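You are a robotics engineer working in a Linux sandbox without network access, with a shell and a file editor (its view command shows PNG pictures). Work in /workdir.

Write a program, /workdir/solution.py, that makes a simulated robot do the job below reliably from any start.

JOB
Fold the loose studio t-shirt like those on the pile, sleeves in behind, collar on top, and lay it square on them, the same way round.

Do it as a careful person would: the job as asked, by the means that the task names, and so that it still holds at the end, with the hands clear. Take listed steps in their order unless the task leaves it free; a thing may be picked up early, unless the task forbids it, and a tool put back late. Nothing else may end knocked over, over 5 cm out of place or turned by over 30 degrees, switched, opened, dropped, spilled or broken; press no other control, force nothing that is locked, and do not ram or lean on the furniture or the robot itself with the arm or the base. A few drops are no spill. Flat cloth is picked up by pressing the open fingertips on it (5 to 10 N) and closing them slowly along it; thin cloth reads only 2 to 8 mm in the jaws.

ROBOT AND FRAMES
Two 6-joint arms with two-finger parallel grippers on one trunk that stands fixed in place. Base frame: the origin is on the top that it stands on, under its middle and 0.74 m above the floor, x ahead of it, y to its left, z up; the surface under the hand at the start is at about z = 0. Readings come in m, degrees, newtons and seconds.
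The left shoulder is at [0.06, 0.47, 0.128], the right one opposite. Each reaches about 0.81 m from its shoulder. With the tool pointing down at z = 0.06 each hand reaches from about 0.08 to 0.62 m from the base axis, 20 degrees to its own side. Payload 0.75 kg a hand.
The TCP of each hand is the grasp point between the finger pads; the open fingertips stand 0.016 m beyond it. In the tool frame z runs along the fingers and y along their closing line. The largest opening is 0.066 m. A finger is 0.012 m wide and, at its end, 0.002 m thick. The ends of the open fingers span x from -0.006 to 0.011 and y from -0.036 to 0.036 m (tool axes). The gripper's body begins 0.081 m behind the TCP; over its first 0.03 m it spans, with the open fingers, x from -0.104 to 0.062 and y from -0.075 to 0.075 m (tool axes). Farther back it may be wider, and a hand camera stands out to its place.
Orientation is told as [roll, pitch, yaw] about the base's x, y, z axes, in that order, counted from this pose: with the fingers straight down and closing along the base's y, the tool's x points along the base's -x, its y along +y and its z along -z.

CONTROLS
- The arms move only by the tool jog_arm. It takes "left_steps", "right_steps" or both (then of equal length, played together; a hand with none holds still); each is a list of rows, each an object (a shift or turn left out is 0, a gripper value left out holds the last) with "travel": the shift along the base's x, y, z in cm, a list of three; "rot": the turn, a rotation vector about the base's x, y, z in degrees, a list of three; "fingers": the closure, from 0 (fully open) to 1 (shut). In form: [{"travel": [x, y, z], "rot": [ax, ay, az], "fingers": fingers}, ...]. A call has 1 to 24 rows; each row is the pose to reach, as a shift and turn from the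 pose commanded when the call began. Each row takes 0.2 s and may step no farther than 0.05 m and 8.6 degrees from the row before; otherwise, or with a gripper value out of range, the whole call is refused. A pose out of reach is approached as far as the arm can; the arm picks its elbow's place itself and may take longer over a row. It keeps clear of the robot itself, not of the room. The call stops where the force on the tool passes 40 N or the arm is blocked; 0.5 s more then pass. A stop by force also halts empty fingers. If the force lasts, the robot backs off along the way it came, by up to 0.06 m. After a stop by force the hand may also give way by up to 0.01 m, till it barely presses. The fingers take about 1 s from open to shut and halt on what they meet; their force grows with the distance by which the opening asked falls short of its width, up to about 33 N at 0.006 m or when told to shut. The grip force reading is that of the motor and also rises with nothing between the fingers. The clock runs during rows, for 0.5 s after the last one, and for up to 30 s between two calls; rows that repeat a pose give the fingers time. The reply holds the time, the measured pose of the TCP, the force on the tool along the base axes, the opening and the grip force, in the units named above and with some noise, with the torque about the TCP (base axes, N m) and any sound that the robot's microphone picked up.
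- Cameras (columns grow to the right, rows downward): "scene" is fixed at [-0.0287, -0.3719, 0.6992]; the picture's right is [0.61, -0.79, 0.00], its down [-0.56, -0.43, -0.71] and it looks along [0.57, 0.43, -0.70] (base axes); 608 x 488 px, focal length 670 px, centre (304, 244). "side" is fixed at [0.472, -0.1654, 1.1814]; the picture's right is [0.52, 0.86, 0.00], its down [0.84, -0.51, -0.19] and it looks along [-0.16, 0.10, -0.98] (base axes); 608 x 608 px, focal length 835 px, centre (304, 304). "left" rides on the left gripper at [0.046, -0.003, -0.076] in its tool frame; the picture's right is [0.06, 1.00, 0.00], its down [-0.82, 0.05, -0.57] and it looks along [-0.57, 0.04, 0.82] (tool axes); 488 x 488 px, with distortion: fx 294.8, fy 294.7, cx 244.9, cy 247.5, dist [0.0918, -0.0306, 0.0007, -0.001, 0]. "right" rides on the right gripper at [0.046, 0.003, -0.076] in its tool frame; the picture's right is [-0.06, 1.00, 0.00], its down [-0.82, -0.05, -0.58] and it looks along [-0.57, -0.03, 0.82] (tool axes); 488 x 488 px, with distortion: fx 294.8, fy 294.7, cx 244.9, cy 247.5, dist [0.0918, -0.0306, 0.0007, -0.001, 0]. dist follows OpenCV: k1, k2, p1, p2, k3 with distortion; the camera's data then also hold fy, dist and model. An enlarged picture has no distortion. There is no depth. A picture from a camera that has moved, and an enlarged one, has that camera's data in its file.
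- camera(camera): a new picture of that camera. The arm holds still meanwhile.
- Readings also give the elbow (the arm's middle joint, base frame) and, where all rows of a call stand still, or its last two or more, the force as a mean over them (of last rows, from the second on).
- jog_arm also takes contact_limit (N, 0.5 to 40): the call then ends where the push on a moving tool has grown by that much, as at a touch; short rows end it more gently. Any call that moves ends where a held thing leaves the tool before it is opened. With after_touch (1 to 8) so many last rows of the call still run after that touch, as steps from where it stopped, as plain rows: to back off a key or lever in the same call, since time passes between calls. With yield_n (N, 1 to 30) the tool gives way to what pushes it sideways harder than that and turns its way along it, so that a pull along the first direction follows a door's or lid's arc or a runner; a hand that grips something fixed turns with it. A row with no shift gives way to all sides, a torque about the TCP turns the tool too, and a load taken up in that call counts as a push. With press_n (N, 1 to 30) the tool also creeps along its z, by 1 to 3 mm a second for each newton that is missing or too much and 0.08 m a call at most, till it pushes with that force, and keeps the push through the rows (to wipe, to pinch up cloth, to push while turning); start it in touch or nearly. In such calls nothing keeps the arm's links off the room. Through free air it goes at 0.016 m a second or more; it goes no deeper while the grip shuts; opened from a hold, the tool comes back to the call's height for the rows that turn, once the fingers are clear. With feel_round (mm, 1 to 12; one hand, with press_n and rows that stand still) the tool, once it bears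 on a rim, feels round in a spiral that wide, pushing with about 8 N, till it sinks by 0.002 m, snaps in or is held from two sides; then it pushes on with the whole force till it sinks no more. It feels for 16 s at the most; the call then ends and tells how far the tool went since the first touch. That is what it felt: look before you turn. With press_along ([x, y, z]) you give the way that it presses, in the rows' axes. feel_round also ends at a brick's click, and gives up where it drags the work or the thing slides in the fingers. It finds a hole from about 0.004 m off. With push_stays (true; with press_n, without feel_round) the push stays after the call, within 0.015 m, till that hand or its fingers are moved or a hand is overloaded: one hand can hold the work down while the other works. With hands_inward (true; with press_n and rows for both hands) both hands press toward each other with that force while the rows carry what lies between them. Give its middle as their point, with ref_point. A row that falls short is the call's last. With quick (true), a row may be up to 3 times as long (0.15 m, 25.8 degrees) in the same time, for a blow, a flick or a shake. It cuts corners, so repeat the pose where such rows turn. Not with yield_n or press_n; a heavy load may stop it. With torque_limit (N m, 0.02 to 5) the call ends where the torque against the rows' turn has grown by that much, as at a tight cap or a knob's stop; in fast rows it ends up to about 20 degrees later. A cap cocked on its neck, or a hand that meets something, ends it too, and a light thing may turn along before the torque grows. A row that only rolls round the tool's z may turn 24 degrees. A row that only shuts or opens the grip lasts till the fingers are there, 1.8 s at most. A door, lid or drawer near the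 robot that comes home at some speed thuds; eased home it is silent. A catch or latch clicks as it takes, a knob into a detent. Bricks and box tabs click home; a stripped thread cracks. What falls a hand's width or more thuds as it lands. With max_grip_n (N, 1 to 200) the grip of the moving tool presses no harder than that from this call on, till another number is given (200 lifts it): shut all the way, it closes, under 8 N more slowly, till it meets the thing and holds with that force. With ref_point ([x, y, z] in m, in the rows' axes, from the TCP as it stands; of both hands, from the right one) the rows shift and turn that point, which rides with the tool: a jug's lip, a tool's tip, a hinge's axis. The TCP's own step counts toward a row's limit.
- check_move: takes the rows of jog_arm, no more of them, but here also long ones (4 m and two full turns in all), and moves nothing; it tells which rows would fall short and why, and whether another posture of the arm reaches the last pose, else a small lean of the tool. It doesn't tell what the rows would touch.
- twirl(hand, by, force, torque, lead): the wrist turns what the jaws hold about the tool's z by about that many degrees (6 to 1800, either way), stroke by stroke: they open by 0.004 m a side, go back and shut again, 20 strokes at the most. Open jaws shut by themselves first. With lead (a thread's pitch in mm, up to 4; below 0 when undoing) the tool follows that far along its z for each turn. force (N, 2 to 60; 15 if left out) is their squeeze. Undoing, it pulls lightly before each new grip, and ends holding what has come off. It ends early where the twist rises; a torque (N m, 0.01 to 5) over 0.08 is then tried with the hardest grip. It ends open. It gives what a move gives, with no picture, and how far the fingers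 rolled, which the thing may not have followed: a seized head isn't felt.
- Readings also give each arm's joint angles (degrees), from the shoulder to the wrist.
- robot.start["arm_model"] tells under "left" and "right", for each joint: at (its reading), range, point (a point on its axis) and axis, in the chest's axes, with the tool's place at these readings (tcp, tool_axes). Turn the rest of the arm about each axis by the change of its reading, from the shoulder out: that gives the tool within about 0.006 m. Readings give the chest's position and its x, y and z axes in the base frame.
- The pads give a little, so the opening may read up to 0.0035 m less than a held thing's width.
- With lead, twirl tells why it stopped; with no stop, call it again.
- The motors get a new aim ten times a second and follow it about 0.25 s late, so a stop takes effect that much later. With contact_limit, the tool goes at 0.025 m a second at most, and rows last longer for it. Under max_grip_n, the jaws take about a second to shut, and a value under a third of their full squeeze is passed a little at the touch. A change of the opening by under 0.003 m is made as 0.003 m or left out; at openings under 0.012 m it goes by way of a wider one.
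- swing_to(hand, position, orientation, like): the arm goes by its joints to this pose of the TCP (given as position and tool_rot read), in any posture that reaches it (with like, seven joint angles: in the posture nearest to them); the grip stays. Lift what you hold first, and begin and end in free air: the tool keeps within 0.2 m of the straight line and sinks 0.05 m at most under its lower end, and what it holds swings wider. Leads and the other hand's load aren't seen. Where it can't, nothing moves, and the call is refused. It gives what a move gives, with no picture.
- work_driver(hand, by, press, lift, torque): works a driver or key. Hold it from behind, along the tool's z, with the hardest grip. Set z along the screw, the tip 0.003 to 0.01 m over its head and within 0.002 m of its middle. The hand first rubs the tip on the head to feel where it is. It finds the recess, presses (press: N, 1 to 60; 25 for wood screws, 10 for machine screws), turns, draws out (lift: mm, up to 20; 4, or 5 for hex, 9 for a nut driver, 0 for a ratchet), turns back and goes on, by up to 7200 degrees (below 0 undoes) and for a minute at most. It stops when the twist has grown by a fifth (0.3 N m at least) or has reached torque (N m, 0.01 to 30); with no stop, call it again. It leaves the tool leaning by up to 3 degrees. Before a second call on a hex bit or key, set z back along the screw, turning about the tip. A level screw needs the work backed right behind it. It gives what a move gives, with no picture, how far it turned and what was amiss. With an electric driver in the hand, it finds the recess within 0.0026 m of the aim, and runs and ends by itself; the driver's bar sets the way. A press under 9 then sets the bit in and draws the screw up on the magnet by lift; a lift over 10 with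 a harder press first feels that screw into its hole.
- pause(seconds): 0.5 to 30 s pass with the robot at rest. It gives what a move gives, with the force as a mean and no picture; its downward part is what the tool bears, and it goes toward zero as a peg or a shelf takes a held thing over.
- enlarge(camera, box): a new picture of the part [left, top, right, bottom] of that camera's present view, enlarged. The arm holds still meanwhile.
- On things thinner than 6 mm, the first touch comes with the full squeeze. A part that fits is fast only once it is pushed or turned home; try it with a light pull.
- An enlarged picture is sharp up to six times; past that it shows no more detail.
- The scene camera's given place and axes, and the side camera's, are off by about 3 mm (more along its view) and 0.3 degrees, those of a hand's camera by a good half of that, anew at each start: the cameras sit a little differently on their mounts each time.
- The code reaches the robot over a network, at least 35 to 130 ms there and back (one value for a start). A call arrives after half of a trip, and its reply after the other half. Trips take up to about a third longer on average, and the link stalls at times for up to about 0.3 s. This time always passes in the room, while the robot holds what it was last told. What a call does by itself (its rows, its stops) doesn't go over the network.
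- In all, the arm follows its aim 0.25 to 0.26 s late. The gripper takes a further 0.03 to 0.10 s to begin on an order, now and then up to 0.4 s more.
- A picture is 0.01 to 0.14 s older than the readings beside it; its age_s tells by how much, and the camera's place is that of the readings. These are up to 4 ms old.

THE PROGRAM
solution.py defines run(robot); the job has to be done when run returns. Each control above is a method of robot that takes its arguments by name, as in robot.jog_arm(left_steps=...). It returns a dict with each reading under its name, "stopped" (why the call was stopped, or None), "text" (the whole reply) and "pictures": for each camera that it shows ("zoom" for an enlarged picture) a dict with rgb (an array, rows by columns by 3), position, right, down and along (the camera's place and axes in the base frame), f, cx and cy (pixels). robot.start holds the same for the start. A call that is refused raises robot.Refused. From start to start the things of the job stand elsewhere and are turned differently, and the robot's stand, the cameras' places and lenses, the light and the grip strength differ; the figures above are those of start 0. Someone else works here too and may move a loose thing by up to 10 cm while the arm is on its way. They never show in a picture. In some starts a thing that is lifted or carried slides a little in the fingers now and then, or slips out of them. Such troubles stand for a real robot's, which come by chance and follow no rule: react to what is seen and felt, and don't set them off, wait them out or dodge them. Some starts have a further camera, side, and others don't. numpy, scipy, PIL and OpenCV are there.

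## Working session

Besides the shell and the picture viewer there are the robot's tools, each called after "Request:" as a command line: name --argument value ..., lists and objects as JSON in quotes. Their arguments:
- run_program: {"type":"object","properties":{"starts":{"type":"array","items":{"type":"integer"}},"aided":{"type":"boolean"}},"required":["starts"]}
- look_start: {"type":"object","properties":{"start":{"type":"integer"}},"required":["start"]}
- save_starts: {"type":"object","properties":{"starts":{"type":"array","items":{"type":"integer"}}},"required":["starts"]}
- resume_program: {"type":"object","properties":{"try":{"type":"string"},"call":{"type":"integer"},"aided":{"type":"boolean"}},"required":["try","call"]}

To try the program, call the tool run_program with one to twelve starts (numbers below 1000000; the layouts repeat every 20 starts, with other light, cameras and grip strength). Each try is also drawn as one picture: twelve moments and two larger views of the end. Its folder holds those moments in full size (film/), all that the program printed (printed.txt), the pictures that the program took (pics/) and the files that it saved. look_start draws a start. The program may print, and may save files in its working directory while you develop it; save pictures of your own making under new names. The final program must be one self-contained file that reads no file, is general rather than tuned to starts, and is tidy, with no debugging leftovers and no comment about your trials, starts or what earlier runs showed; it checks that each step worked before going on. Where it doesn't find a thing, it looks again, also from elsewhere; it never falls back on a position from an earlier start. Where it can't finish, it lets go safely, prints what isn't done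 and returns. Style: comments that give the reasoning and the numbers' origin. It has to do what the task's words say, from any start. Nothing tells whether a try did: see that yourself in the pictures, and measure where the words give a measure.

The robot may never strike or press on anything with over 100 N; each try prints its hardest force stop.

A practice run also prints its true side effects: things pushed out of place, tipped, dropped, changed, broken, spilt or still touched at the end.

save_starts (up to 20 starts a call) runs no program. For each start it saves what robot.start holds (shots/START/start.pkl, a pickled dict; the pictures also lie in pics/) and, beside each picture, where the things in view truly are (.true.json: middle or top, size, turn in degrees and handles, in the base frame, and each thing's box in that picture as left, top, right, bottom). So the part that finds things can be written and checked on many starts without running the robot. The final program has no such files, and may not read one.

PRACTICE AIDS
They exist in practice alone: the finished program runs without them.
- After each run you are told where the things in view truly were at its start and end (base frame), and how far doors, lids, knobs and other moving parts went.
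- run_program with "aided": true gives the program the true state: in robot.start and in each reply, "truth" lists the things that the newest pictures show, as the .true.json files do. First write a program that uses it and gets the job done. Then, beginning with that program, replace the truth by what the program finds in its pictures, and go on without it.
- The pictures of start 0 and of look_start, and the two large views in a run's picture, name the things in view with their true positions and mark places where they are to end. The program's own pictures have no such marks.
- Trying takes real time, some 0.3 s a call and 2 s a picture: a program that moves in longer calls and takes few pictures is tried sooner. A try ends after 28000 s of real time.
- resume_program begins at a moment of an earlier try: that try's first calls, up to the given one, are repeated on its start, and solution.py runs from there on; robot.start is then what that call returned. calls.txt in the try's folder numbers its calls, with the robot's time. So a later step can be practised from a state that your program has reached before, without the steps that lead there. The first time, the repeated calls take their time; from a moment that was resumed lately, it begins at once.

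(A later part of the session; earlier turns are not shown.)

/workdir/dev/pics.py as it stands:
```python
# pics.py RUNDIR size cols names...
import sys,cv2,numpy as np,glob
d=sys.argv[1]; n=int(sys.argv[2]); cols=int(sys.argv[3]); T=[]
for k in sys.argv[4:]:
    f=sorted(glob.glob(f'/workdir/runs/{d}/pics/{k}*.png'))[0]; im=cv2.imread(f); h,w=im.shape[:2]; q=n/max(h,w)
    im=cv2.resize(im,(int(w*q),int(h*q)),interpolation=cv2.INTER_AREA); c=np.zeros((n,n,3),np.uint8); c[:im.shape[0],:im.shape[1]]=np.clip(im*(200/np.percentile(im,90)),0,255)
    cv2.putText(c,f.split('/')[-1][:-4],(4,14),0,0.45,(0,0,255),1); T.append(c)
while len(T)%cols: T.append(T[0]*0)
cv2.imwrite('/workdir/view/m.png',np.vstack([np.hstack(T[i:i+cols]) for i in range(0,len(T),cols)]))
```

```bash
cd /workdir/dev && cat p1.py
```

```text
# ---------------------------------------------------------------- pictures


class Shape:
    """Outline of a garment, symmetric about its length.

    half: its left half as (along, across) in mm about its middle, the collar ahead;
    levels: heights (m) at which its edge runs; give: share by which its size may differ.
    """

    def __init__(self, half, levels, give):
        corners = np.vstack([half, (np.array(half) * [1, -1])[::-1]])
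        self.size, self.levels, self.give = np.ptp(corners, axis=0) / 1000, levels, give
        mask = np.zeros((1000, 1000), np.uint8)
        cv2.fillPoly(mask, [np.round((corners[:, ::-1] + 500) * 16).astype(np.int32)], 1, shift=4)
        depth = ndimage.distance_transform_edt
        self.field = np.where(mask, 1 - depth(mask), depth(1 - mask)) / 1000


# Measured in pictures from above. The strip is the flat shirt with its sides folded away.
COLLAR = [(187.5, 63.5), (199.5, 50), (191.5, 39.5), (185.5, 14.5), (185.5, 0)]
FLAT = Shape([(-199.5, 0), (-199.5, 150), (30.5, 151), (32.5, 155), (18.5, 187), (99.5, 238), (113.5, 221.5),
              (154.5, 144.5)] + COLLAR, [0.002], 0.003)
STRIP = Shape([(-199.5, 0), (-199.5, 83), (178, 83)] + COLLAR, [0.003, 0.012], 0.1)
FOLDED = [(-93, 0), (-91, 60), (-83, 80), (-70, 83), (64, 87), (76, 78), (93, 50), (91, 0)]
PACKET = Shape(FOLDED, [0.007, 0.02], 0.15)
PILE = Shape(FOLDED, [0.008, 0.02, 0.032], 0.01)
PILE_TOP = 0.041   # two shirts of 0.02 m
PLACED = Shape(FOLDED, [PILE_TOP + z for z in PACKET.levels], 0.05)


class Piece:
    """A shape laid on the top: its middle, the heading of its collar, and its size."""

    def __init__(self, shape, values):
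        self.shape, self.values = shape, np.array(values, float)
        x, y, self.heading, self.length, self.width = values
        self.centre = np.array([x, y, 0.0])
        self.along, self.across = axes(self.heading)

    def at(self, along, across, z=0.0):
        return self.centre + along * self.along + across * self.across + z * UP

    def distance(self, points):
        """Of points from the outline; above 0 outside."""
        local = (points - self.centre) @ np.array([self.along, self.across]).T
        cells = local * self.shape.size / [self.length, self.width] * 1000 + 500
        return ndimage.map_coordinates(self.shape.field, cells.T, order=1, mode='nearest')

    def passing(self, place, rays):
        """How far outside the piece rays from place pass."""
        return np.min([self.distance(meet(place, rays, z)) for z in self.shape.levels], 0)


def meet(place, rays, z):
    """Where rays from place meet the level z."""
    return place + rays * ((z - place[2]) / np.minimum(rays[:, 2:], -0.01))


class View:
    """One picture: what is cloth in it, and rays (camera axes) to the cloth's edge and to its printed dots."""

    def __init__(self, camera, picture, angles):
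        self.camera, self.angles = camera, angles
        self.place = np.array(picture['position'], float)
        self.axes = np.array([picture[k] for k in ('right', 'down', 'along')], float).T
        self.lens = np.array([[picture['f'], 0, picture['cx'] - 0.5],
                              [0, picture.get('fy', picture['f']), picture['cy'] - 0.5], [0, 0, 1]])
        self.dist = np.array(picture.get('dist', np.zeros(5)), float)
        smooth = cv2.GaussianBlur(picture['rgb'].astype(np.float32), (0, 0), 1.0)
        # White balance on the brightest third of the picture that is not cloth: the top and the walls.
        light = np.where(smooth[..., 2] > 1.35 * smooth[..., 0], 0, smooth.sum(2))
        colour = smooth / np.median(smooth[light >= np.percentile(light[light > 0], 60)], axis=0)
        red, blue = colour[..., 0], colour[..., 2]
        # Relative to that white the cloth has red 0.4 and blue 0.85; the robot stays under 0.4 in all.
        cloth = (blue - red > 0.16) & (blue > 1.35 * red)
        dark = (colour.max(2) < 0.42) & (blue - red < 0.1)
        hidden = ndimage.binary_dilation(dark, np.ones((9, 9)), border_value=1)
        patches = cv2.findContours(cloth.astype(np.uint8), cv2.RETR_EXTERNAL, cv2.CHAIN_APPROX_NONE)[0]
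        patches = [c for c in patches if cv2.contourArea(c) > 150]
        filled = cv2.drawContours(np.zeros(cloth.shape, np.uint8), patches, -1, 1, -1)
        self.evidence = np.where(hidden, 0, 2.0 * filled - 1)      # 1 cloth, -1 bare, 0 not seen
        edge = np.vstack([np.zeros((0, 2), int)] + [c[::6, 0] for c in patches])
        self.edge = self.rays(edge[~hidden[edge[:, 1], edge[:, 0]]])
        self.dots = self.rays(np.argwhere((filled > 0) & ~hidden & (red > blue) & (red > 0.5))[:, ::-1])

    def rays(self, pixels):
        flat = cv2.undistortPoints(pixels[:, None].astype(float), self.lens, self.dist)[:, 0] if len(pixels) else pixels
        return np.c_[flat, np.ones(len(flat))]

    def sample(self, points):
        """The evidence at points given in the camera's axes."""
        ahead = points[:, 2] > 0.7 * np.hypot(points[:, 0], points[:, 1])    # the lens model holds no wider
        values = np.zeros(len(points))
        if ahead.any():
            pixels = cv2.projectPoints(points[ahead], np.zeros(3), np.zeros(3), self.lens, self.dist)[0][:, 0]
            values[ahead] = ndimage.map_coordinates(self.evidence, pixels.T[::-1], order=0)
        return values


def grid(x_range, y_range, cell):
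    x, y = np.meshgrid(np.arange(*x_range, cell), np.arange(*y_range, cell), indexing='ij')
    return np.stack([x, y, 0 * x], -1)


class Eyes:
    """Finds garments in pictures, and from the flat shirt's outline how far off the cameras are."""

    # Spread of a camera's errors: turn (degrees) and shift (m) on its mount, then the joints' bias.
    FIXED = np.array([0.3] * 3 + [0.003] * 3)
    CARRIED = np.array([0.2] * 3 + [0.002] * 3 + [1.2, 1.2, 2.0, 3.5, 2.5, 3.5])
    PLAY = 0.4     # degrees by which a hand's camera differs from one posture to the next

    def __init__(self, robot, hands):
        self.robot, self.hands = robot, hands
        self.spread = {c: self.CARRIED if c in HANDS else self.FIXED for c in robot.start['pictures']}
        self.error = {c: 0 * s for c, s in self.spread.items()}
        self.fixed = [c for c in self.spread if c not in HANDS]
        self.rest = {h: hands.angles(h) for h in HANDS}

    def view(self, camera, reply):
        return View(camera, reply['pictures'][camera], self.hands.angles(camera) if camera in HANDS else None)

    def look(self, *cameras):
        return [self.view(c, self.robot.camera(camera=c)) for c in cameras]

    def stand(self, view, error=None):
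        """True place and axes of a view's camera."""
        error = self.error[view.camera] if error is None else error
        place, frame = view.place + view.axes @ error[3:6], view.axes @ turn(error[:3])
        if view.camera in HANDS:
            spin, shift = self.hands.arm[view.camera].misread(view.angles, error[6:])
            place, frame = spin @ place + shift, spin @ frame
        return place, frame

    def misses(self, view, pieces, error=None):
        """For each of the pieces, how far outside it the edge seen in a view runs."""
        place, frame = self.stand(view, error)
        return np.array([p.passing(place, view.edge @ frame.T) for p in pieces])

    def search(self, shape, views, headings, others=()):
        """The place that suits shape best anywhere on the top, or None if none shows a quarter of it."""
        cell, reach = 0.006, shape.size.max() * 0.6 + 0.03
        top = grid((-0.3, 1.0), (-0.8, 0.8), cell)
        points = top.reshape(-1, 3)
        seen = np.zeros(len(points))
        for view in views:
            place, frame = self.stand(view)
            seen += view.sample((points + shape.levels[-1] * UP - place) @ frame)
        for other in others:
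            seen[other.distance(points) < 0.01] = 0
        seen = np.sign(seen).reshape(top.shape[:2]).astype(np.float32)
        patch = grid((-reach, reach), (-reach, reach), cell)
        best, found = 0.25, None
        for heading in headings:
            # Cloth counts for it inside the outline, and against it in a rim of 0.025 m around.
            d = Piece(shape, [0, 0, heading, *shape.size]).distance(patch.reshape(-1, 3)).reshape(patch.shape[:2])
            weights = ((d < 0) * 1.0 - ((d >= 0) & (d < 0.025))).astype(np.float32)
            scores = cv2.matchTemplate(seen, weights, cv2.TM_CCORR) / np.abs(weights).sum()
            if scores.max() > best:
                corner = top[np.unravel_index(scores.argmax(), scores.shape)]
                best, found = scores.max(), Piece(shape, [*(corner[:2] + reach), heading, *shape.size])
        return found

    def fit(self, views, pieces, others=(), cameras=()):
        """pieces, moved so that they and the others give the edges seen; the cameras named are set right too."""
        spread = [np.r_[0.05, 0.05, 20, p.shape.give * p.shape.size] for p in pieces]
        spread += [self.spread[c] for c in cameras]
        spread += [np.full(2, self.PLAY if v.camera in HANDS else 0) for v in views]
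        cuts = np.cumsum([len(s) for s in spread])

        def unpack(x):
            parts = iter(np.split(x * np.concatenate(spread), cuts))
            moved = [Piece(p.shape, p.values + next(parts)) for p in pieces]
            errors = {**self.error, **{c: next(parts) for c in cameras}}
            return moved, errors, [np.r_[errors[v.camera][:2] + next(parts), errors[v.camera][2:]] for v in views]

        def residuals(x, scale):
            moved, errors, per_view = unpack(x)
            d = np.concatenate([self.misses(v, moved + list(others), e).min(0) for v, e in zip(views, per_view)])
            # The joints' biases largely cancel at the TCP, which is off by some 0.005 m only.
            tips = [self.hands.arm[h].chain(q + errors[h][6:])[0] - self.hands.arm[h].chain(q)[0]
                    for h, q in self.rest.items() if h in cameras]
            # An edge is good to about 0.003 m; what lies much farther off than scale is something else.
            return np.r_[d / np.sqrt(1 + (d / scale) ** 2) / 0.003, np.ravel(tips) / 0.005, x]
        x = np.concatenate([np.zeros(5 * len(pieces))] + [self.error[c] / self.spread[c] for c in cameras]
                           + [np.zeros(2 * len(views))])
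        for scale in (0.03, 0.008):
            # The unknowns are shifted from zero so that the solver's relative steps have a useful size.
            x = optimize.least_squares(lambda y: residuals(y - 100, scale), x + 100, diff_step=1e-4,
                                       ftol=1e-4, max_nfev=30).x - 100
        pieces, self.error, _ = unpack(x)
        self.hands.bias = {h: self.error[h][6:] for h in HANDS}
        return pieces

    def printed(self, views, piece):
        """Middle of the printed dots on piece, from its own middle (base axes), or None if none show."""
        points = []
        for view in views:
            place, frame = self.stand(view)
            points.append(meet(place, view.dots @ frame.T, piece.shape.levels[-1]))
        points = np.vstack(points)
        points = points[piece.distance(points) < 0]
        return points.mean(0) - piece.centre if len(points) > 10 else None

    def aim(self, view, piece):
        """First guess at a wrist's bias: the one that lays the view's outline best on piece."""
        def cost(error):
            return np.minimum(np.abs(self.misses(view, [piece], error)), 0.04).sum()
        steps = range(-8, 9, 2)
        self.error[view.camera] = min((np.r_[np.zeros(9), a, b, c] for a in steps for b in steps for c in (-5, 0, 5)),
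                                      key=cost)

    def agreement(self, views, piece, others=()):
        """Share of the outline seen around piece that runs within 0.012 m of it."""
        d = np.hstack([self.misses(v, [piece, *others]) for v in views])
        own = d[0][(d.argmin(0) == 0) & (d[0] < 0.1)]
        return np.mean(np.abs(own) < 0.012) if len(own) > 15 else 0.0

    def find(self, shape, views, headings, others=()):
        piece = self.search(shape, views, headings, others)
        return piece and self.fit(views, [piece], others)[0]
```

```bash
cd /workdir && ls && ls 017*/ && ls 017*/pics | head -80 && cat 017*/log.txt | cut -c1-260 && cat dev/pics.py dev/cmp.py
```

```text
__pycache__
dev
ov.py
ov2.py
ov3.py
pics
runs
shots
solution.py
start0
viewls: cannot access '017*/': No such file or directory
```

```bash
cd /workdir && ls runs | tail -20; ls runs/017*/ && ls runs/017*/pics | grep png | tr '\n' ' ' && cat runs/017*/log.txt | cut -c1-260 && cat dev/pics.py dev/cmp.py
```

```text
014_start13
014_start15
014_start16
014_start17
014_start19
014_start2
014_start4
014_start6
014_start8
015_start100
015_start103
015_start105
015_start107
015_start109
015_start110
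015_start112
015_start114
015_start118
015_start126
017_start200
calls.txt
dump.pkl
film
film.png
log.txt
pics
printed.txt
solution.py
000_left.png 000_right.png 000_scene.png 000_side.png 002_left.png 003_scene.png 004_side.png 006_right.png 007_left.png 010_left.png 012_left.png 016_scene.png 017_side.png 018_left.png 019_right.png 035_right.png 039_scene.png 040_side.png 041_left.png 042_right.png 058_right.png 061_left.png 064_scene.png 065_side.png 066_left.png 079_left.png 082_right.png 083_scene.png 084_side.png 091_left.png 093_right.png 094_scene.png 095_side.png t=2.3 left [254  85 334] err=[ 0 -1 -2] w=0.0661 q=[ 63.  10.  54.   1. 102.   0.] right [ 300 -330  220] err=[-1  2  0] w=0.0661 q=[ 30. -12. 102.   1.  96. -10.]
t=4.9 left [320 240 220] err=[-1  0  2] w=0.0661 q=[41. -2. 90.  1. 93. -4.] right [ 304 -269  367] err=[ 4  0 -6] w=0.0661 q=[ 38.  -8.  70.   1. 108.  -1.]
agree 1.00 ['left']
agree 1.00 ['right']
agree 1.00 ['left', 'right', 'scene', 'side', 'left']
shirt (423 -167) 16.8 L 396 W 473 top 9 box [111 231][-195  151][-195 -150][ 111 -229] own [-195  151][-195 -150][ 111 -229][111 231] neck [190   1] [-0.7 -0.8  0.8  2.8 -1.   1.6] [-0.  -0.5 -0.  -0.8 -0.4  0.9]
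t=10.3 left [290 250 320] err=[-2  1 -2] w=0.0661 q=[ 35.  -2.  74.  12. 113.  82.] right [ 300 -330  220] err=[-2  0  3] w=0.0661 q=[ 30. -12. 102.   1.  96. -11.]
t=11.9 left [240 243 320] err=[-2  1  0] w=0.0661 q=[ 42.  -8.  80.  12. 112.  81.] right [ 300 -330  220] err=[ 0  0 -1] w=0.0661 q=[ 30. -12. 103.   1.  94. -11.]
agree 1.00 ['left']
pile (228 235) -22.1 L 185 W 172 err [-2 -4] -1.1
grip [ 223 -140    2] -50 24
grip [550 -41   2] 0 28
t=15.3 left [ 223 -140  182] err=[ 5  2 -2] w=0.0661 q=[ 81.  39.  45. -22.  70.  50.] right [562 -79 182] err=[1 1 3] w=0.0661 q=[ 42.  38.  47. -12.  66.  26.]
t=16.5 left [ 223 -140   77] err=[ 1 -3 -2] w=0.036 q=[ 82.  48.  47. -22.  67.  51.] right [550 -41  77] err=[0 0 0] w=0.036 q=[ 45.  49.  45. -14.  64.  31.]
agree 0.96 ['scene', 'side', 'left', 'right']
t=18.1 left [ 223 -140   42] err=[-2 -3  3] w=0.036 q=[ 82.  52.  43. -21.  70.  50.] right [550 -41  42] err=[1 2 3] w=0.036 q=[ 45.  50.  49. -14.  58.  33.]
t=19.2 left [ 223 -140   14] err=[0 1 0] w=0.036 q=[ 81.  52.  49. -22.  64.  52.] right [550 -41  14] err=[-1  0  0] w=0.036 q=[ 45.  50.  54. -15.  53.  35.]
pinch 0.0042 0.0053
t=31.0 left [149  -9 337] err=[-4  3 -8] w=0.0024 q=[79. 15. 50.  0. 94. 28.] right [497  -9 337] err=[-5  0 -5] w=0.0032 q=[ 56.  28.  45. -30.  62.  64.]
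t=34.2 left [ 149 -227  127] err=[6 1 0] w=0.0024 q=[82. 47. 44.  1. 48. 28.] right [ 497 -207  147] err=[ 1 -1 -1] w=0.0032 q=[ 38.  16.  86. -18.  59.  44.]
t=36.9 left [149 -36  34] err=[-4 -2  0] w=0.0024 q=[80. 28. 86.  1. 54. 26.] right [497 -31  42] err=[-2 -3  2] w=0.0032 q=[ 52.  46.  56. -23.  63.  59.]
t=38.1 left [149  -5  16] err=[-1  0  1] w=0.0024 q=[79. 24. 96.  2. 47. 24.] right [497  -5  16] err=[2 2 1] w=0.0032 q=[ 54.  56.  43. -23.  67.  60.]
t=42.3 left [149  25 112] err=[-4  0 -1] w=0.0304 q=[78. 12. 95.  2. 60. 23.] right [497  10 112] err=[ 4 -1 -8] w=0.0301 q=[ 55.  49.  41. -25.  69.  60.]
t=44.8 left [320 240 220] err=[-2 -2 -3] w=0.0661 q=[42. -1. 90. -1. 92. -6.] right [ 250 -197  349] err=[-2 -1  7] w=0.0661 q=[ 55.  -5.  69.   1. 109.  -0.]
strip (335 -68) 0.6 L 383 W 174
    top 22 box [168  85][-193   91][-193  -89][185 -75] own [-194   60][-191  -26][92 58][ 98 -37] neck [186  -4]
t=47.1 left [317 122 160] err=[-1  1  3] w=0.0661 q=[ 42.   0. 106.  28.  56. -64.] right [ 321 -258  160] err=[-1 -1 -2] w=0.0661 q=[ 19. -12. 121.  36.  66. -86.]
t=48.6 left [318  -3  81] err=[ 0  1 -1] w=0.0598 q=[ 54.  23.  91.  27.  45. -56.] right [ 319 -134   81] err=[ 0 -1 -1] w=0.0598 q=[ 39.   6. 117.  40.  44. -78.]
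agree 0.96 ['scene', 'side', 'left', 'right']
t=50.2 left [318  -3  46] err=[ 2 -3  1] w=0.0598 q=[ 54.  26.  93.  30.  40. -60.] right [ 319 -134   46] err=[2 3 2] w=0.0598 q=[ 40.  10. 119.  45.  39. -85.]
t=51.3 left [318  -3  18] err=[0 1 0] w=0.0598 q=[ 54.  28.  96.  34.  36. -64.] right [ 319 -134   18] err=[0 1 0] w=0.0598 q=[ 40.  14. 121.  52.  35. -92.]
pinch 0.007 0.0073
t=62.3 left [318   0  50] err=[ -5   3 -10] w=0.0066 q=[ 54.  26.  94.  30.  41. -60.] right [ 319 -137   50] err=[-1  0 -1] w=0.0073 q=[ 39.  10. 118.  43.  42. -82.]
t=65.4 left [544 -17 223] err=[ 1 -3  1] w=0.0066 q=[ 35.  44.  39.  42.  59. -88.] right [ 520 -152  223] err=[-1  2  0] w=0.0073 q=[ 25.  28.  56.  29.  79. -58.]
t=68.1 left [288  28  42] err=[0 2 3] w=0.0066 q=[ 56.  18. 108.  32.  31. -77.] right [ 264 -107   42] err=[ 5 -4  2] w=0.0073 q=[ 58.   3. 131.  16.  12. -40.]
t=70.2 left [239  37  47] err=[2 4 2] w=0.0297 q=[ 62.  12. 115.  31.  27. -72.] right [215 -99  47] err=[ 4 -3  1] w=0.0304 q=[ 68.   0. 132. -11.  15.  -5.]
t=72.0 left [255 132 152] err=[2 3 3] w=0.0297 q=[ 49. -10. 120.  25.  46. -73.] right [ 198 -194  152] err=[ 1 -5  1] w=0.0304 q=[ 63. -12. 116.   1.  72. -22.]
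t=74.5 left [320 240 220] err=[-3  1 -3] w=0.0655 q=[42. -2. 92. -2. 91. -6.] right [ 286 -125  286] err=[ 0  0 -2] w=0.0661 q=[ 56.  10.  65.   1. 102.  -2.]
packet (336 -47) -7.0 L 211 W 204
    top 45 box [-92  90][-94 -88][103 -95][ 81 101] own [42 92][ 29 -54][29  5][42  8] neck [110 -10]
t=77.5 left [239 243 320] err=[0 2 2] w=0.0655 q=[ 42.  -8.  79.  12. 114.  80.] right [ 300 -330  220] err=[-1  3  5] w=0.0661 q=[ 30. -11. 101.   1.  96. -10.]
agree 1.00 ['left']
pile (225 238) -21.8 L 185 W 172 err [-6 -2] -0.8
t=79.9 left [335  44 186] err=[ 0 -1  0] w=0.0655 q=[ 58.  33.  47.  -2. 101.  49.]
t=81.4 left [335  44  81] err=[ 1 -2  1] w=0.0556 q=[58. 33. 66. -3. 81. 48.]
agree 0.84 ['scene', 'side', 'left']
t=82.8 left [335  44  46] err=[1 0 1] w=0.0556 q=[58. 34. 71. -3. 74. 48.]
t=83.6 left [335  44  18] err=[ 1  0 -1] w=0.0556 q=[58. 36. 74. -3. 70. 48.]
pinch 0.0059
t=91.3 left [169 110 140] err=[ 3  5 -2] w=0.0049 q=[73.  5. 99. -3. 78. 49.]
t=94.1 left [247 305  60] err=[-2 -3  1] w=0.0049 q=[ 42. -12. 133.  -2.  59.  18.]
t=96.8 left [258 333 120] err=[-5 -2 -7] w=0.0399 q=[ 35. -12. 123.  -2.  79.  11.]
t=98.6 left [238 243 300] err=[-1  1  2] w=0.0658 q=[ 43.  -7.  82.  11. 112.  65.] right [ 300 -330  220] err=[ 1 -2 -5] w=0.0661 q=[ 29. -12. 103.   1.  94. -12.]
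t=101.3 left [320 240 220] err=[ 0 -1  3] w=0.0658 q=[42. -2. 90. -1. 92. -6.] right [234 -35 332] err=[ 2 -3 -1] w=0.0661 q=[ 61.   7.  65.  16.  85. -30.]
placed [-17 -24] 85 L W [189 205] pile moved [ 20 -27]
    pile err [ 17 -44] -83.8 truly moved [ 0 16] -4 in true pile frame: top 85 box [-97  50][ -91 -125][ 100 -115][42 79] own [23 80][ 33 -99][ 43 -59][ 39 -10] neck [ 86 -45]
    in own frame top 85 box [-86  82][-84 -92][107 -88][ 55 109] own [ 35 110][ 41 -70][ 52 -30][49 19] neck [ 95 -17]
grip [216 229  41] 0 0
t=104.9 left [268 250 101] err=[ 4 -1  2] w=0.0497 q=[ 46.  -5. 117.  -2.  69.  20.] right [ 300 -330  220] err=[-3  6  5] w=0.05 q=[ 31. -12. 101.   2.  96. -10.]
t=114.9 left [236 177 101] err=[ 0  4 -3] w=0.0497 q=[ 59.   2. 111.  -2.  70.  33.]
t=116.8 left [247 210 300] err=[-2 -4 -2] w=0.0658 q=[ 47.  -1.  76.  11. 111.  67.] right [ 300 -330  220] err=[ 1 -4 -2] w=0.0661 q=[ 29. -12. 103.   1.  95. -12.]
t=119.6 left [320 240 220] err=[0 0 6] w=0.0658 q=[41. -1. 89. -1. 94. -6.] right [172 -34 354] err=[ 2 -2 -3] w=0.0661 q=[75.  6. 60.  2. 91. -1.]
placed [-15 -26] 86 L W [190 206] pile moved [ 20 -26]
    pile err [ 17 -43] -82.8 truly moved [ 0 16] -4 in true pile frame: top 78 box [-104   50][ -92 -125][ 101 -116][46 79] own [23 80][  33 -100][ 44 -60][ 40 -11] neck [ 86 -46]
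    in own frame top 78 box [-88  87][-86 -89][106 -91][ 64 107] own [ 41 110][ 40 -71][ 53 -32][52 17] neck [ 96 -20]
# pics.py RUNDIR size cols names...
import sys,cv2,numpy as np,glob
d=sys.argv[1]; n=int(sys.argv[2]); cols=int(sys.argv[3]); T=[]
for k in sys.argv[4:]:
    f=sorted(glob.glob(f'/workdir/runs/{d}/pics/{k}*.png'))[0]; im=cv2.imread(f); h,w=im.shape[:2]; q=n/max(h,w)
    im=cv2.resize(im,(int(w*q),int(h*q)),interpolation=cv2.INTER_AREA); c=np.zeros((n,n,3),np.uint8); c[:im.shape[0],:im.shape[1]]=np.clip(im*(200/np.percentile(im,90)),0,255)
    cv2.putText(c,f.split('/')[-1][:-4],(4,14),0,0.45,(0,0,255),1); T.append(c)
while len(T)%cols: T.append(T[0]*0)
cv2.imwrite('/workdir/view/m.png',np.vstack([np.hstack(T[i:i+cols]) for i in range(0,len(T),cols)]))
# cmp.py RUN starts half cam:k:where ... ; rows = specs, columns = starts ; where = x,y,z or P (pile)
from common import *
import sys
pre=sys.argv[1]; starts=sys.argv[2].split(','); half=float(sys.argv[3]); per=6
blocks=[]
for b0 in range(0,len(starts),per):
  for sp in sys.argv[4:]:
    cam,k,where=sp.split(':'); row=[]
    for s in starts[b0:b0+per]:
        n=300; im=np.zeros((n,n,3),np.uint8)
        try:
            fs=[f for f in sorted(glob.glob(f'/workdir/runs/{pre}_start{s}/pics/*_{cam}.png')) if not os.path.basename(f).startswith('000')]
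            p=loadpic(fs[int(k)]); yaw=0
            if where=='P':
                pl=load(int(s)%20)[2][-1]; c=np.array(pl['centre'][:2]); z=0.055; yaw=(pl['yaw']+180)%180-90
            elif where!='R': c=np.array([float(x) for x in where.split(',')]); z=c[2]; c=c[:2]
            if where=='R': im=cv2.resize(p['rgb'][:,:,::-1],(n,n),interpolation=cv2.INTER_AREA)
            else:
                t=np.radians(yaw); u=np.array([np.cos(t),np.sin(t)]); v=np.array([-u[1],u[0]])
                im=ortho(p,c,u,v,(-half,half),(-half,half),2*half/n,z)[:n,:n,::-1].copy()
            im=np.clip(im*(190/np.percentile(im,90)),0,255).astype(np.uint8)
            var=open(f'/workdir/runs/{pre}_start{s}/printed.txt').readline().strip()
            cv2.putText(im,s+' '+var[-8:],(4,16),0,0.5,(0,0,255),1)
        except IndexError: pass
        row.append(im)
    while len(row)<per: row.append(row[0]*0)
    blocks.append(np.hstack(row))
cv2.imwrite('/workdir/view/m.png',np.vstack(blocks))
```

```bash
cd /workdir && python3 dev/pics.py 017_start200 400 4 012 035 058 061 079 083 084 091 093 094 095 000_side
```

```text
(no output)
```

View /workdir/view/m.png

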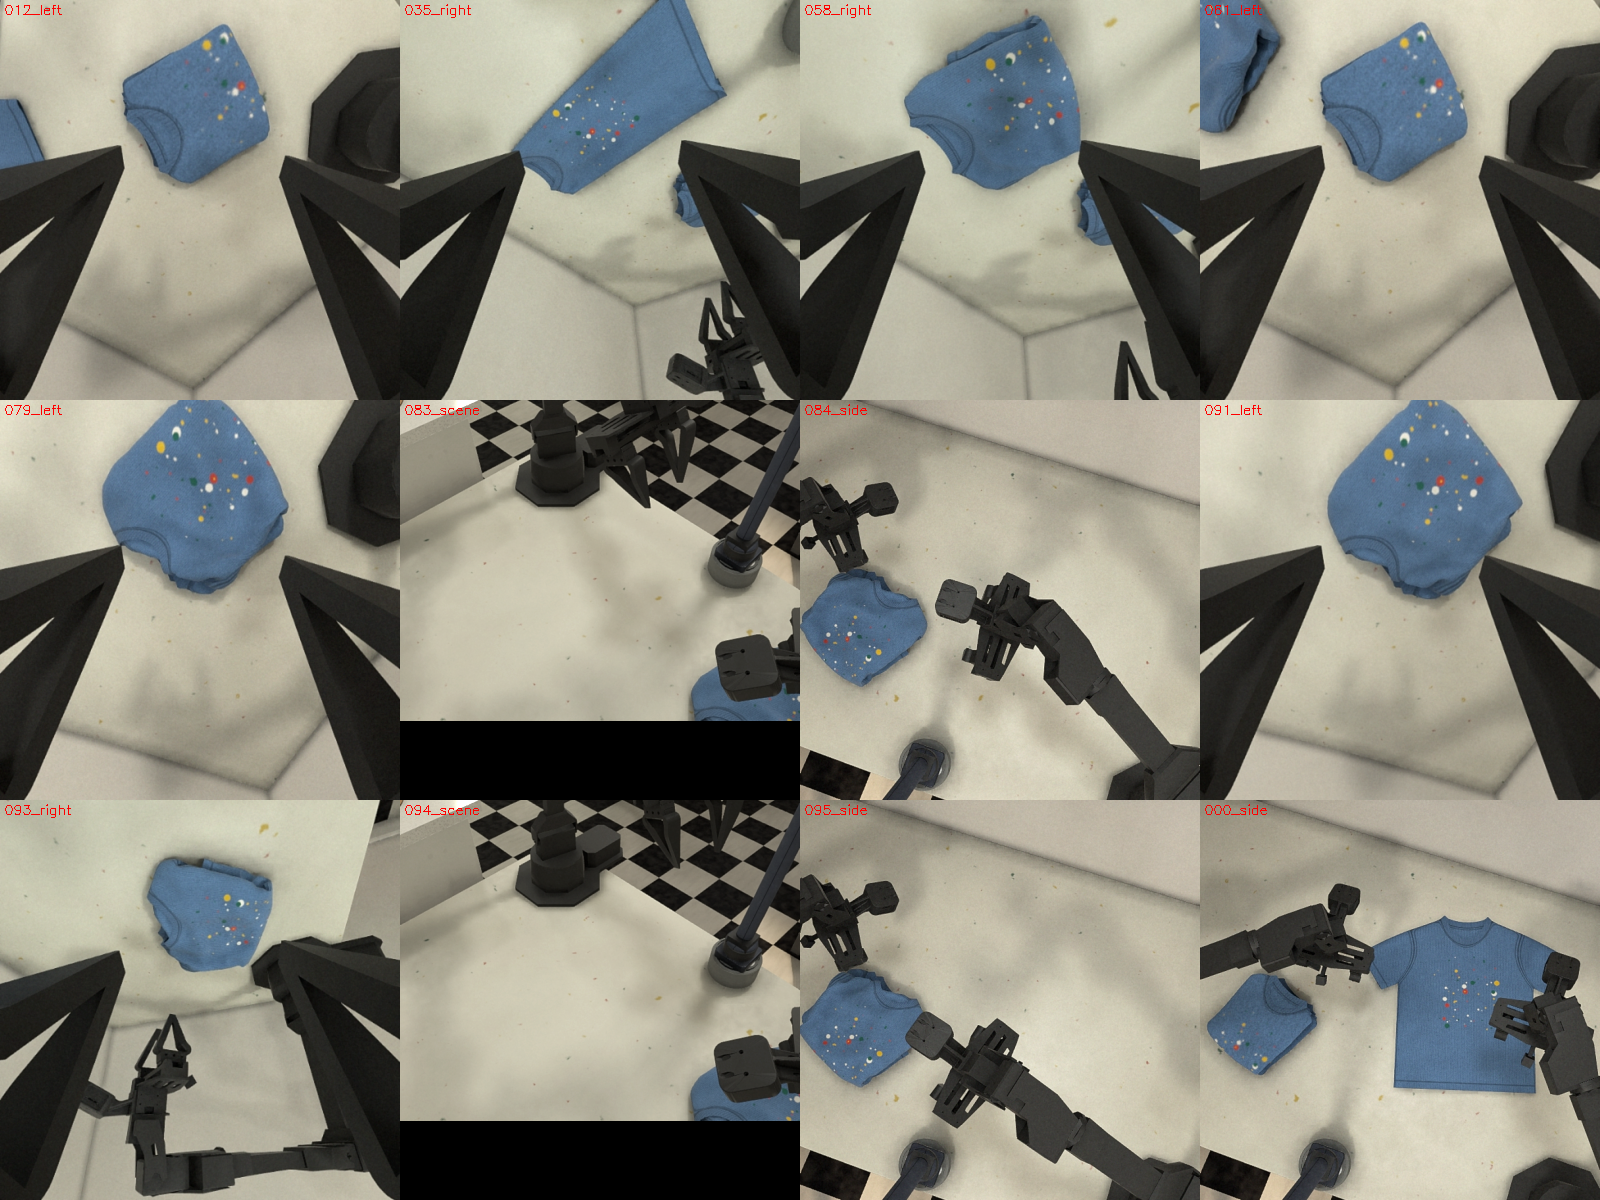

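```bash
cd /workdir && ls dev; tail -60 runs/015_start100/solution.py | cut -c1-220; cat dev/common.py; cat dev/fake2.py
```

```text
a1.py
cmp.py
common.py
dbg.py
dbg1.py
e1.py
e10.py
e11.py
e12.py
e13.py
e14.py
e2.py
e3.py
e4.py
e5.py
e6.py
e7.py
e8.py
e9.py
fake.py
fake2.py
fit.py
fit2.py
grid.py
h1.py
h2.py
h3.py
j1.py
jp.py
lib0.py
lib1.py
lib2.py
lib3.py
lib4.py
lib5.py
m0.py
m1.py
mk.sh
mont.py
p0.py
p1.py
pics.py
t1.py
t2.py
t3.py
t4.py
t5.py
t6.py
top.py
tops.py
v1.py
x0.py
    b.move(*W[:4]); b.move(*W[4:-1]); b.move(W[-1], free=False)
    b.fingers(HANDS, 0.03)
    l = hem[-1][0]; r = sh[-1][0]
    b.move(at(C, th, (l + 0.018, 0.045), (r + 0.01, 0.045), roll), at(C, th, (l + 0.03, 0.11), (r + 0.015, 0.11), roll))
    return w
def cross(h, th, flip): return tool(th + 90 * SIDE[h], -flip) if flip else tool(th - 90 * SIDE[h], 42)
def half(b, M, th, reach, D, th2, gap=0.06, force=8, zend=0.05, roll=0, sweep=0, drag=0, flip=0):
    u, v = axes(th)
    G = {h: (M + SIDE[h] * reach * v + 0.006 * UP, cross(h, th, flip)) for h in HANDS}
    b.move({h: (M + SIDE[h] * 0.17 * v + 0.16 * UP, G[h][1]) for h in HANDS}, step=0.045, gap=gap)
    w = b.pinch(G, gap, force); log('g2', w)
    def at(D, t, lon, z, r=0):
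        u, v = axes(t)
        return {h: (D + lon * u + SIDE[h] * (reach + 0.003) * v + z * UP, turn(-r * v) @ turn((t - th) * UP) @ G[h][1]) for h in HANDS}
    b.move(at(M, th, 0, 0.05))
    b.move(at((M + D) / 2, (th + th2) / 2, 0.07, 0.14), at(D, th2, 0.17 + drag, 0.223))
    b.move(*[at(D, th2, *x) for x in [(0.08 + drag, 0.19), (0.005 + drag, 0.14, roll / 2), (-0.04 + drag, 0.085, roll), (-0.06, zend, roll)]], step=0.049, free=False)
    u, v = axes(th2)
    b.fingers(HANDS, 0.03)
    if sweep:
        b.move(at(D, th2, -0.06 - sweep, zend + 0.005, roll), free=False)
    b.move(*[{h: (b.tip(h) - d * b.sent[h][1][:, 2] + z * UP + SIDE[h] * e * v, b.sent[h][1]) for h in HANDS} for d, z, e in [(0.025, 0.02, 0), (0.04, 0.07, 0.08)]], step=0.04)
    return w
def pat(b, c, th, L, z=0.012):
    u, v = axes(th)
    def at(r, z, lon): return {h: (c + lon * u + SIDE[h] * r * v + z * UP, tool(th - 90 * SIDE[h], 42)) for h in HANDS}
    lon = -L / 2 + 0.04
    b.move(at(0.06, 0.12, lon), at(0.06, 0.07, lon), step=0.045, gap=0.04)
    b.move(at(0.06, z, lon), at(0.06, z, lon), at(0.06, 0.06, lon), at(0.025, 0.06, lon), at(0.025, z, lon), at(0.025, z, lon), at(0.025, 0.07, lon), at(0.07, 0.12, lon), step=0.025)
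def box_frame(T, th):
    """centre, heading, length, width of the truth box, heading nearest th"""
    c = np.array(T['corners']); c[:, 2] = 0; a = heading_of(c[1] - c[0]); a = th + (a - th + 45) % 90 - 45
    u, v = axes(a)
    return c.mean(0), a, np.ptp(c @ u), np.ptp(c @ v)

def pat1(b, h, c, th, z0, spots, z=0.012):
    u, v = axes(th); R = grip_pose(b, h, c + z0 * UP, th)[1]
    W = []
    for lon, lat in spots:
        p = c + lon * u + lat * v + z0 * UP
        W += [{h: (p + dz * UP, R)} for dz in (0.06, z, z, 0.06)]
    b.move(W[0], step=0.045, gap=0.05); b.move(*W[1:], step=0.025)
import json
def run(robot):
    b = Hands(robot); out = []
    T = shirt_truth(robot.start); c = xy(T['centre'])
    def shot(h, cam=None):
        r = robot.camera(camera=cam or h)
        out.append(dict(cam=cam or h, q=b.angles(h), drift=b.drift[h].copy(), tcp=b.tcp(h), rot=b.rot(h), pic=r['pictures'][cam or h], truth=r['truth']))
    b.move({'left': PARK['left']}, step=0.045, gap=OPEN)
    C = np.array([0.33, -0.075, 0]); D = np.array([0.33, -0.05, 0])
    for h, views in (('right', [(C, 0.48), (D, 0.4), (C, 0.48), (c, 0.5), (np.array([0.3, 0.1, 0]), 0.5), (c, 0.3), (C, 0.48)]),
                     ('left', [(C, 0.48), (D, 0.4), (np.array([0.3, 0.12, 0]), 0.48), (np.array([0.3, 0.22, 0]), 0.42), (c, 0.3), (C, 0.48)])):
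        for k, (t, d) in enumerate(views):
            b.move({h: view_pose(b, h, t, d)}, step=0.045, gap=OPEN); shot(h)
            if k == 0: shot(h, 'scene')
        b.move({h: PARK[h]}, step=0.045)
    shot('left', 'scene')
    pickle.dump((robot.start, out), open('views.pkl', 'wb'))
    say('side' in robot.start['pictures'])
import pickle,json,cv2,numpy as np,glob,os
np.set_printoptions(precision=4, suppress=True, linewidth=200)
def load(i):
    s=pickle.load(open(f'/workdir/shots/{i}/start.pkl','rb'))
    sh=None;piles={}
    for c in s['pictures']:
        for t in json.load(open(f'/workdir/shots/{i}/pics/000_{c}.true.json'))['things']:
            if 'own_corners' in t: sh=t
            elif 'size' in t: piles[t['centre'][2]]=t
    return s,sh,[piles[k] for k in sorted(piles)]
def loadpic(f):
    p=json.load(open(f[:-4]+'.json'))
    p={k:(np.array(v) if isinstance(v,list) else v) for k,v in p.items()}
    p['rgb']=cv2.imread(f)[:,:,::-1].copy(); return p
def frame(sh):
    c=np.array(sh['own_corners'])[:,:2]; n=np.array(sh['neck'][:2])
    o=(c[0]+c[1])/2; d=(c[0]-c[1])+(c[3]-c[2]); v=d/np.linalg.norm(d); u=np.array([v[1],-v[0]])
    return o,u,v
def project(p,X):
    R=np.array([p['right'],p['down'],p['along']]); Y=(X-p['position'])@R.T
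    x,y=Y[...,0]/Y[...,2],Y[...,1]/Y[...,2]
    if 'dist' in p:
        k1,k2,p1,p2,k3=p['dist']; r2=np.minimum(x*x+y*y,2.2); g=1+k1*r2+k2*r2*r2+k3*r2**3
        x,y=x*g+2*p1*x*y+p2*(r2+2*x*x),y*g+p1*(r2+2*y*y)+2*p2*x*y
    out=np.stack([x*p['f']+p['cx'],y*p.get('fy',p['f'])+p['cy']],-1)
    out[Y[...,2]<=0.01]=-1000
    return out
def ortho(p,o,u,v,ur,vr,res=0.001,z=0.002):
    a=np.arange(ur[1],ur[0],-res); b=np.arange(vr[1],vr[0],-res)
    A,B=np.meshgrid(a,b,indexing='ij')
    X=np.concatenate([o+A[...,None]*u+B[...,None]*v,np.full(A.shape+(1,),z)],-1)
    m=project(p,X).astype(np.float32)-0.5
    return cv2.remap(p['rgb'],m[...,0],m[...,1],cv2.INTER_CUBIC)
# smoke test with an ideal kinematic robot and perception replaced by expected places
import sys, numpy as np, os, importlib.util
sys.path.insert(0,'/workdir/dev'); from common import load, frame
os.makedirs('/tmp/fk',exist_ok=True); os.chdir('/tmp/fk')
spec=importlib.util.spec_from_file_location('sol','/workdir/solution.py'); S=importlib.util.module_from_spec(spec); spec.loader.exec_module(S)
from scipy.spatial.transform import Rotation
S.say=S.log
class Fake:
    class Refused(Exception): pass
    def __init__(s,i):
        st,s.sh,s.pl=load(i); s.i=i; s.start=st; s.r=dict(st); s.r['text']=''; s.r['stopped']=None
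        b=S.Hands(s); s.arm=b.arm; s.cmd=dict(b.sent); s.q={h:b.angles(h) for h in S.HANDS}; s.warn={}
        for h in S.HANDS: s.r[h+'_grip_width']=0.006
    def note(s,k,*a):
        if k not in s.warn: s.warn[k]=1; print('  ',s.i,*k,*a)
    def jog_arm(s,left_steps=None,right_steps=None,**kw):
        s.r=dict(s.r); n=len(left_steps or right_steps); t=int(s.r['clock']//10*10); assert n<=24
        base=dict(s.cmd)
        for k in range(n):
            for h,rows in (('left',left_steps),('right',right_steps)):
                if not rows: continue
                w=rows[k]; p0,r0=base[h]; lp,lr=s.cmd[h]
                p=p0+np.array(w['travel'])/100; r=S.turn(w['rot'])@r0
                assert np.linalg.norm(p-lp)<=0.05 and np.linalg.norm(S.turn_between(lr,r))<=8.6
                q0=s.q[h]; s.q[h]=q=s.arm[h].follow(s.q[h],p,r)
                if abs(q-q0).max()>26 or abs(q[5])>165 or abs(q[3])>165 or abs(q[4])<10 or abs(q[4])>123 or q[1]<-19: s.note(('joint',h,t),p.round(3),q.round())
                if np.linalg.norm(s.arm[h].chain(s.q[h])[0]-p)>0.003: s.note(('far',h,t),p)
                el=s.arm[h].chain(q)[2][2]
                if abs(el[1])>0.53: s.note(('elbow',h,t),el.round(3))
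                s.cmd[h]=(p,r); s.r[h+'_position']=p; s.r[h+'_tool_rot']=Rotation.from_matrix(r@S.FINGERS_DOWN).as_euler('xyz',degrees=True)
                a=np.array(s.r[h+'_joint angles'],float); a[s.arm[h].joints]=s.q[h]; s.r[h+'_joint angles']=a
            pts={}
            for h in S.HANDS:
                p,r=s.cmd[h]; P=s.arm[h].chain(s.q[h])[2]
                pts[h]=np.array([p+r@[x,y,z] for x in (-0.05,0.062) for y in (-0.075,0,0.075) for z in (-0.081,-0.13)]+[p+r@[0,y,0.016] for y in (-0.035,0.035)]+[P[2]+(P[4]-P[2])*k for k in (0.3,0.6,0.8,1)])
            d=np.linalg.norm(pts['left'][:,None]-pts['right'][None],axis=2).min()
            if d<0.06: s.note(('close',t),round(d,3),s.cmd['left'][0].round(3),s.cmd['right'][0].round(3))
            for h in S.HANDS:
                if np.hypot(*pts[h][:,:2].T).min()<0.058: s.note(('trunk',h,t),s.cmd[h][0].round(3))
        s.r['clock']+=0.2*n+0.5
        return s.r
for i in sys.argv[1:]:
    f=Fake(int(i)); o,u,v=frame(f.sh); t=f.pl[-1]
    shirt=S.Piece(S.FLAT,[*(o+0.1995*u),S.heading_of(u),*S.FLAT.size]); pile=S.Piece(S.PILE,[*t['centre'][:2],(t['yaw']+180)%180-90,*S.PILE.size])
    E=S.Eyes; E.look=lambda e,*c:[]; E.aim=lambda *a:0; E.agreement=lambda *a:1; E.fit=lambda e,v,p,*a,**k:p
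    E.printed=lambda e,v,p:-0.06*S.axes(p.heading+25)[0]
    def search(e,shape,views,hs,others=()):
        if shape is S.FLAT: return shirt
        if shape is S.PILE: return pile
        return S.Piece(shape,[*(S.STRIP_PLACE if shape is S.STRIP else S.PACKET_PLACE+[0.02,0,0])[:2],np.mean(hs),*shape.size])
    E.search=search
    S.run(f); print(i,round(f.r['clock']))
```

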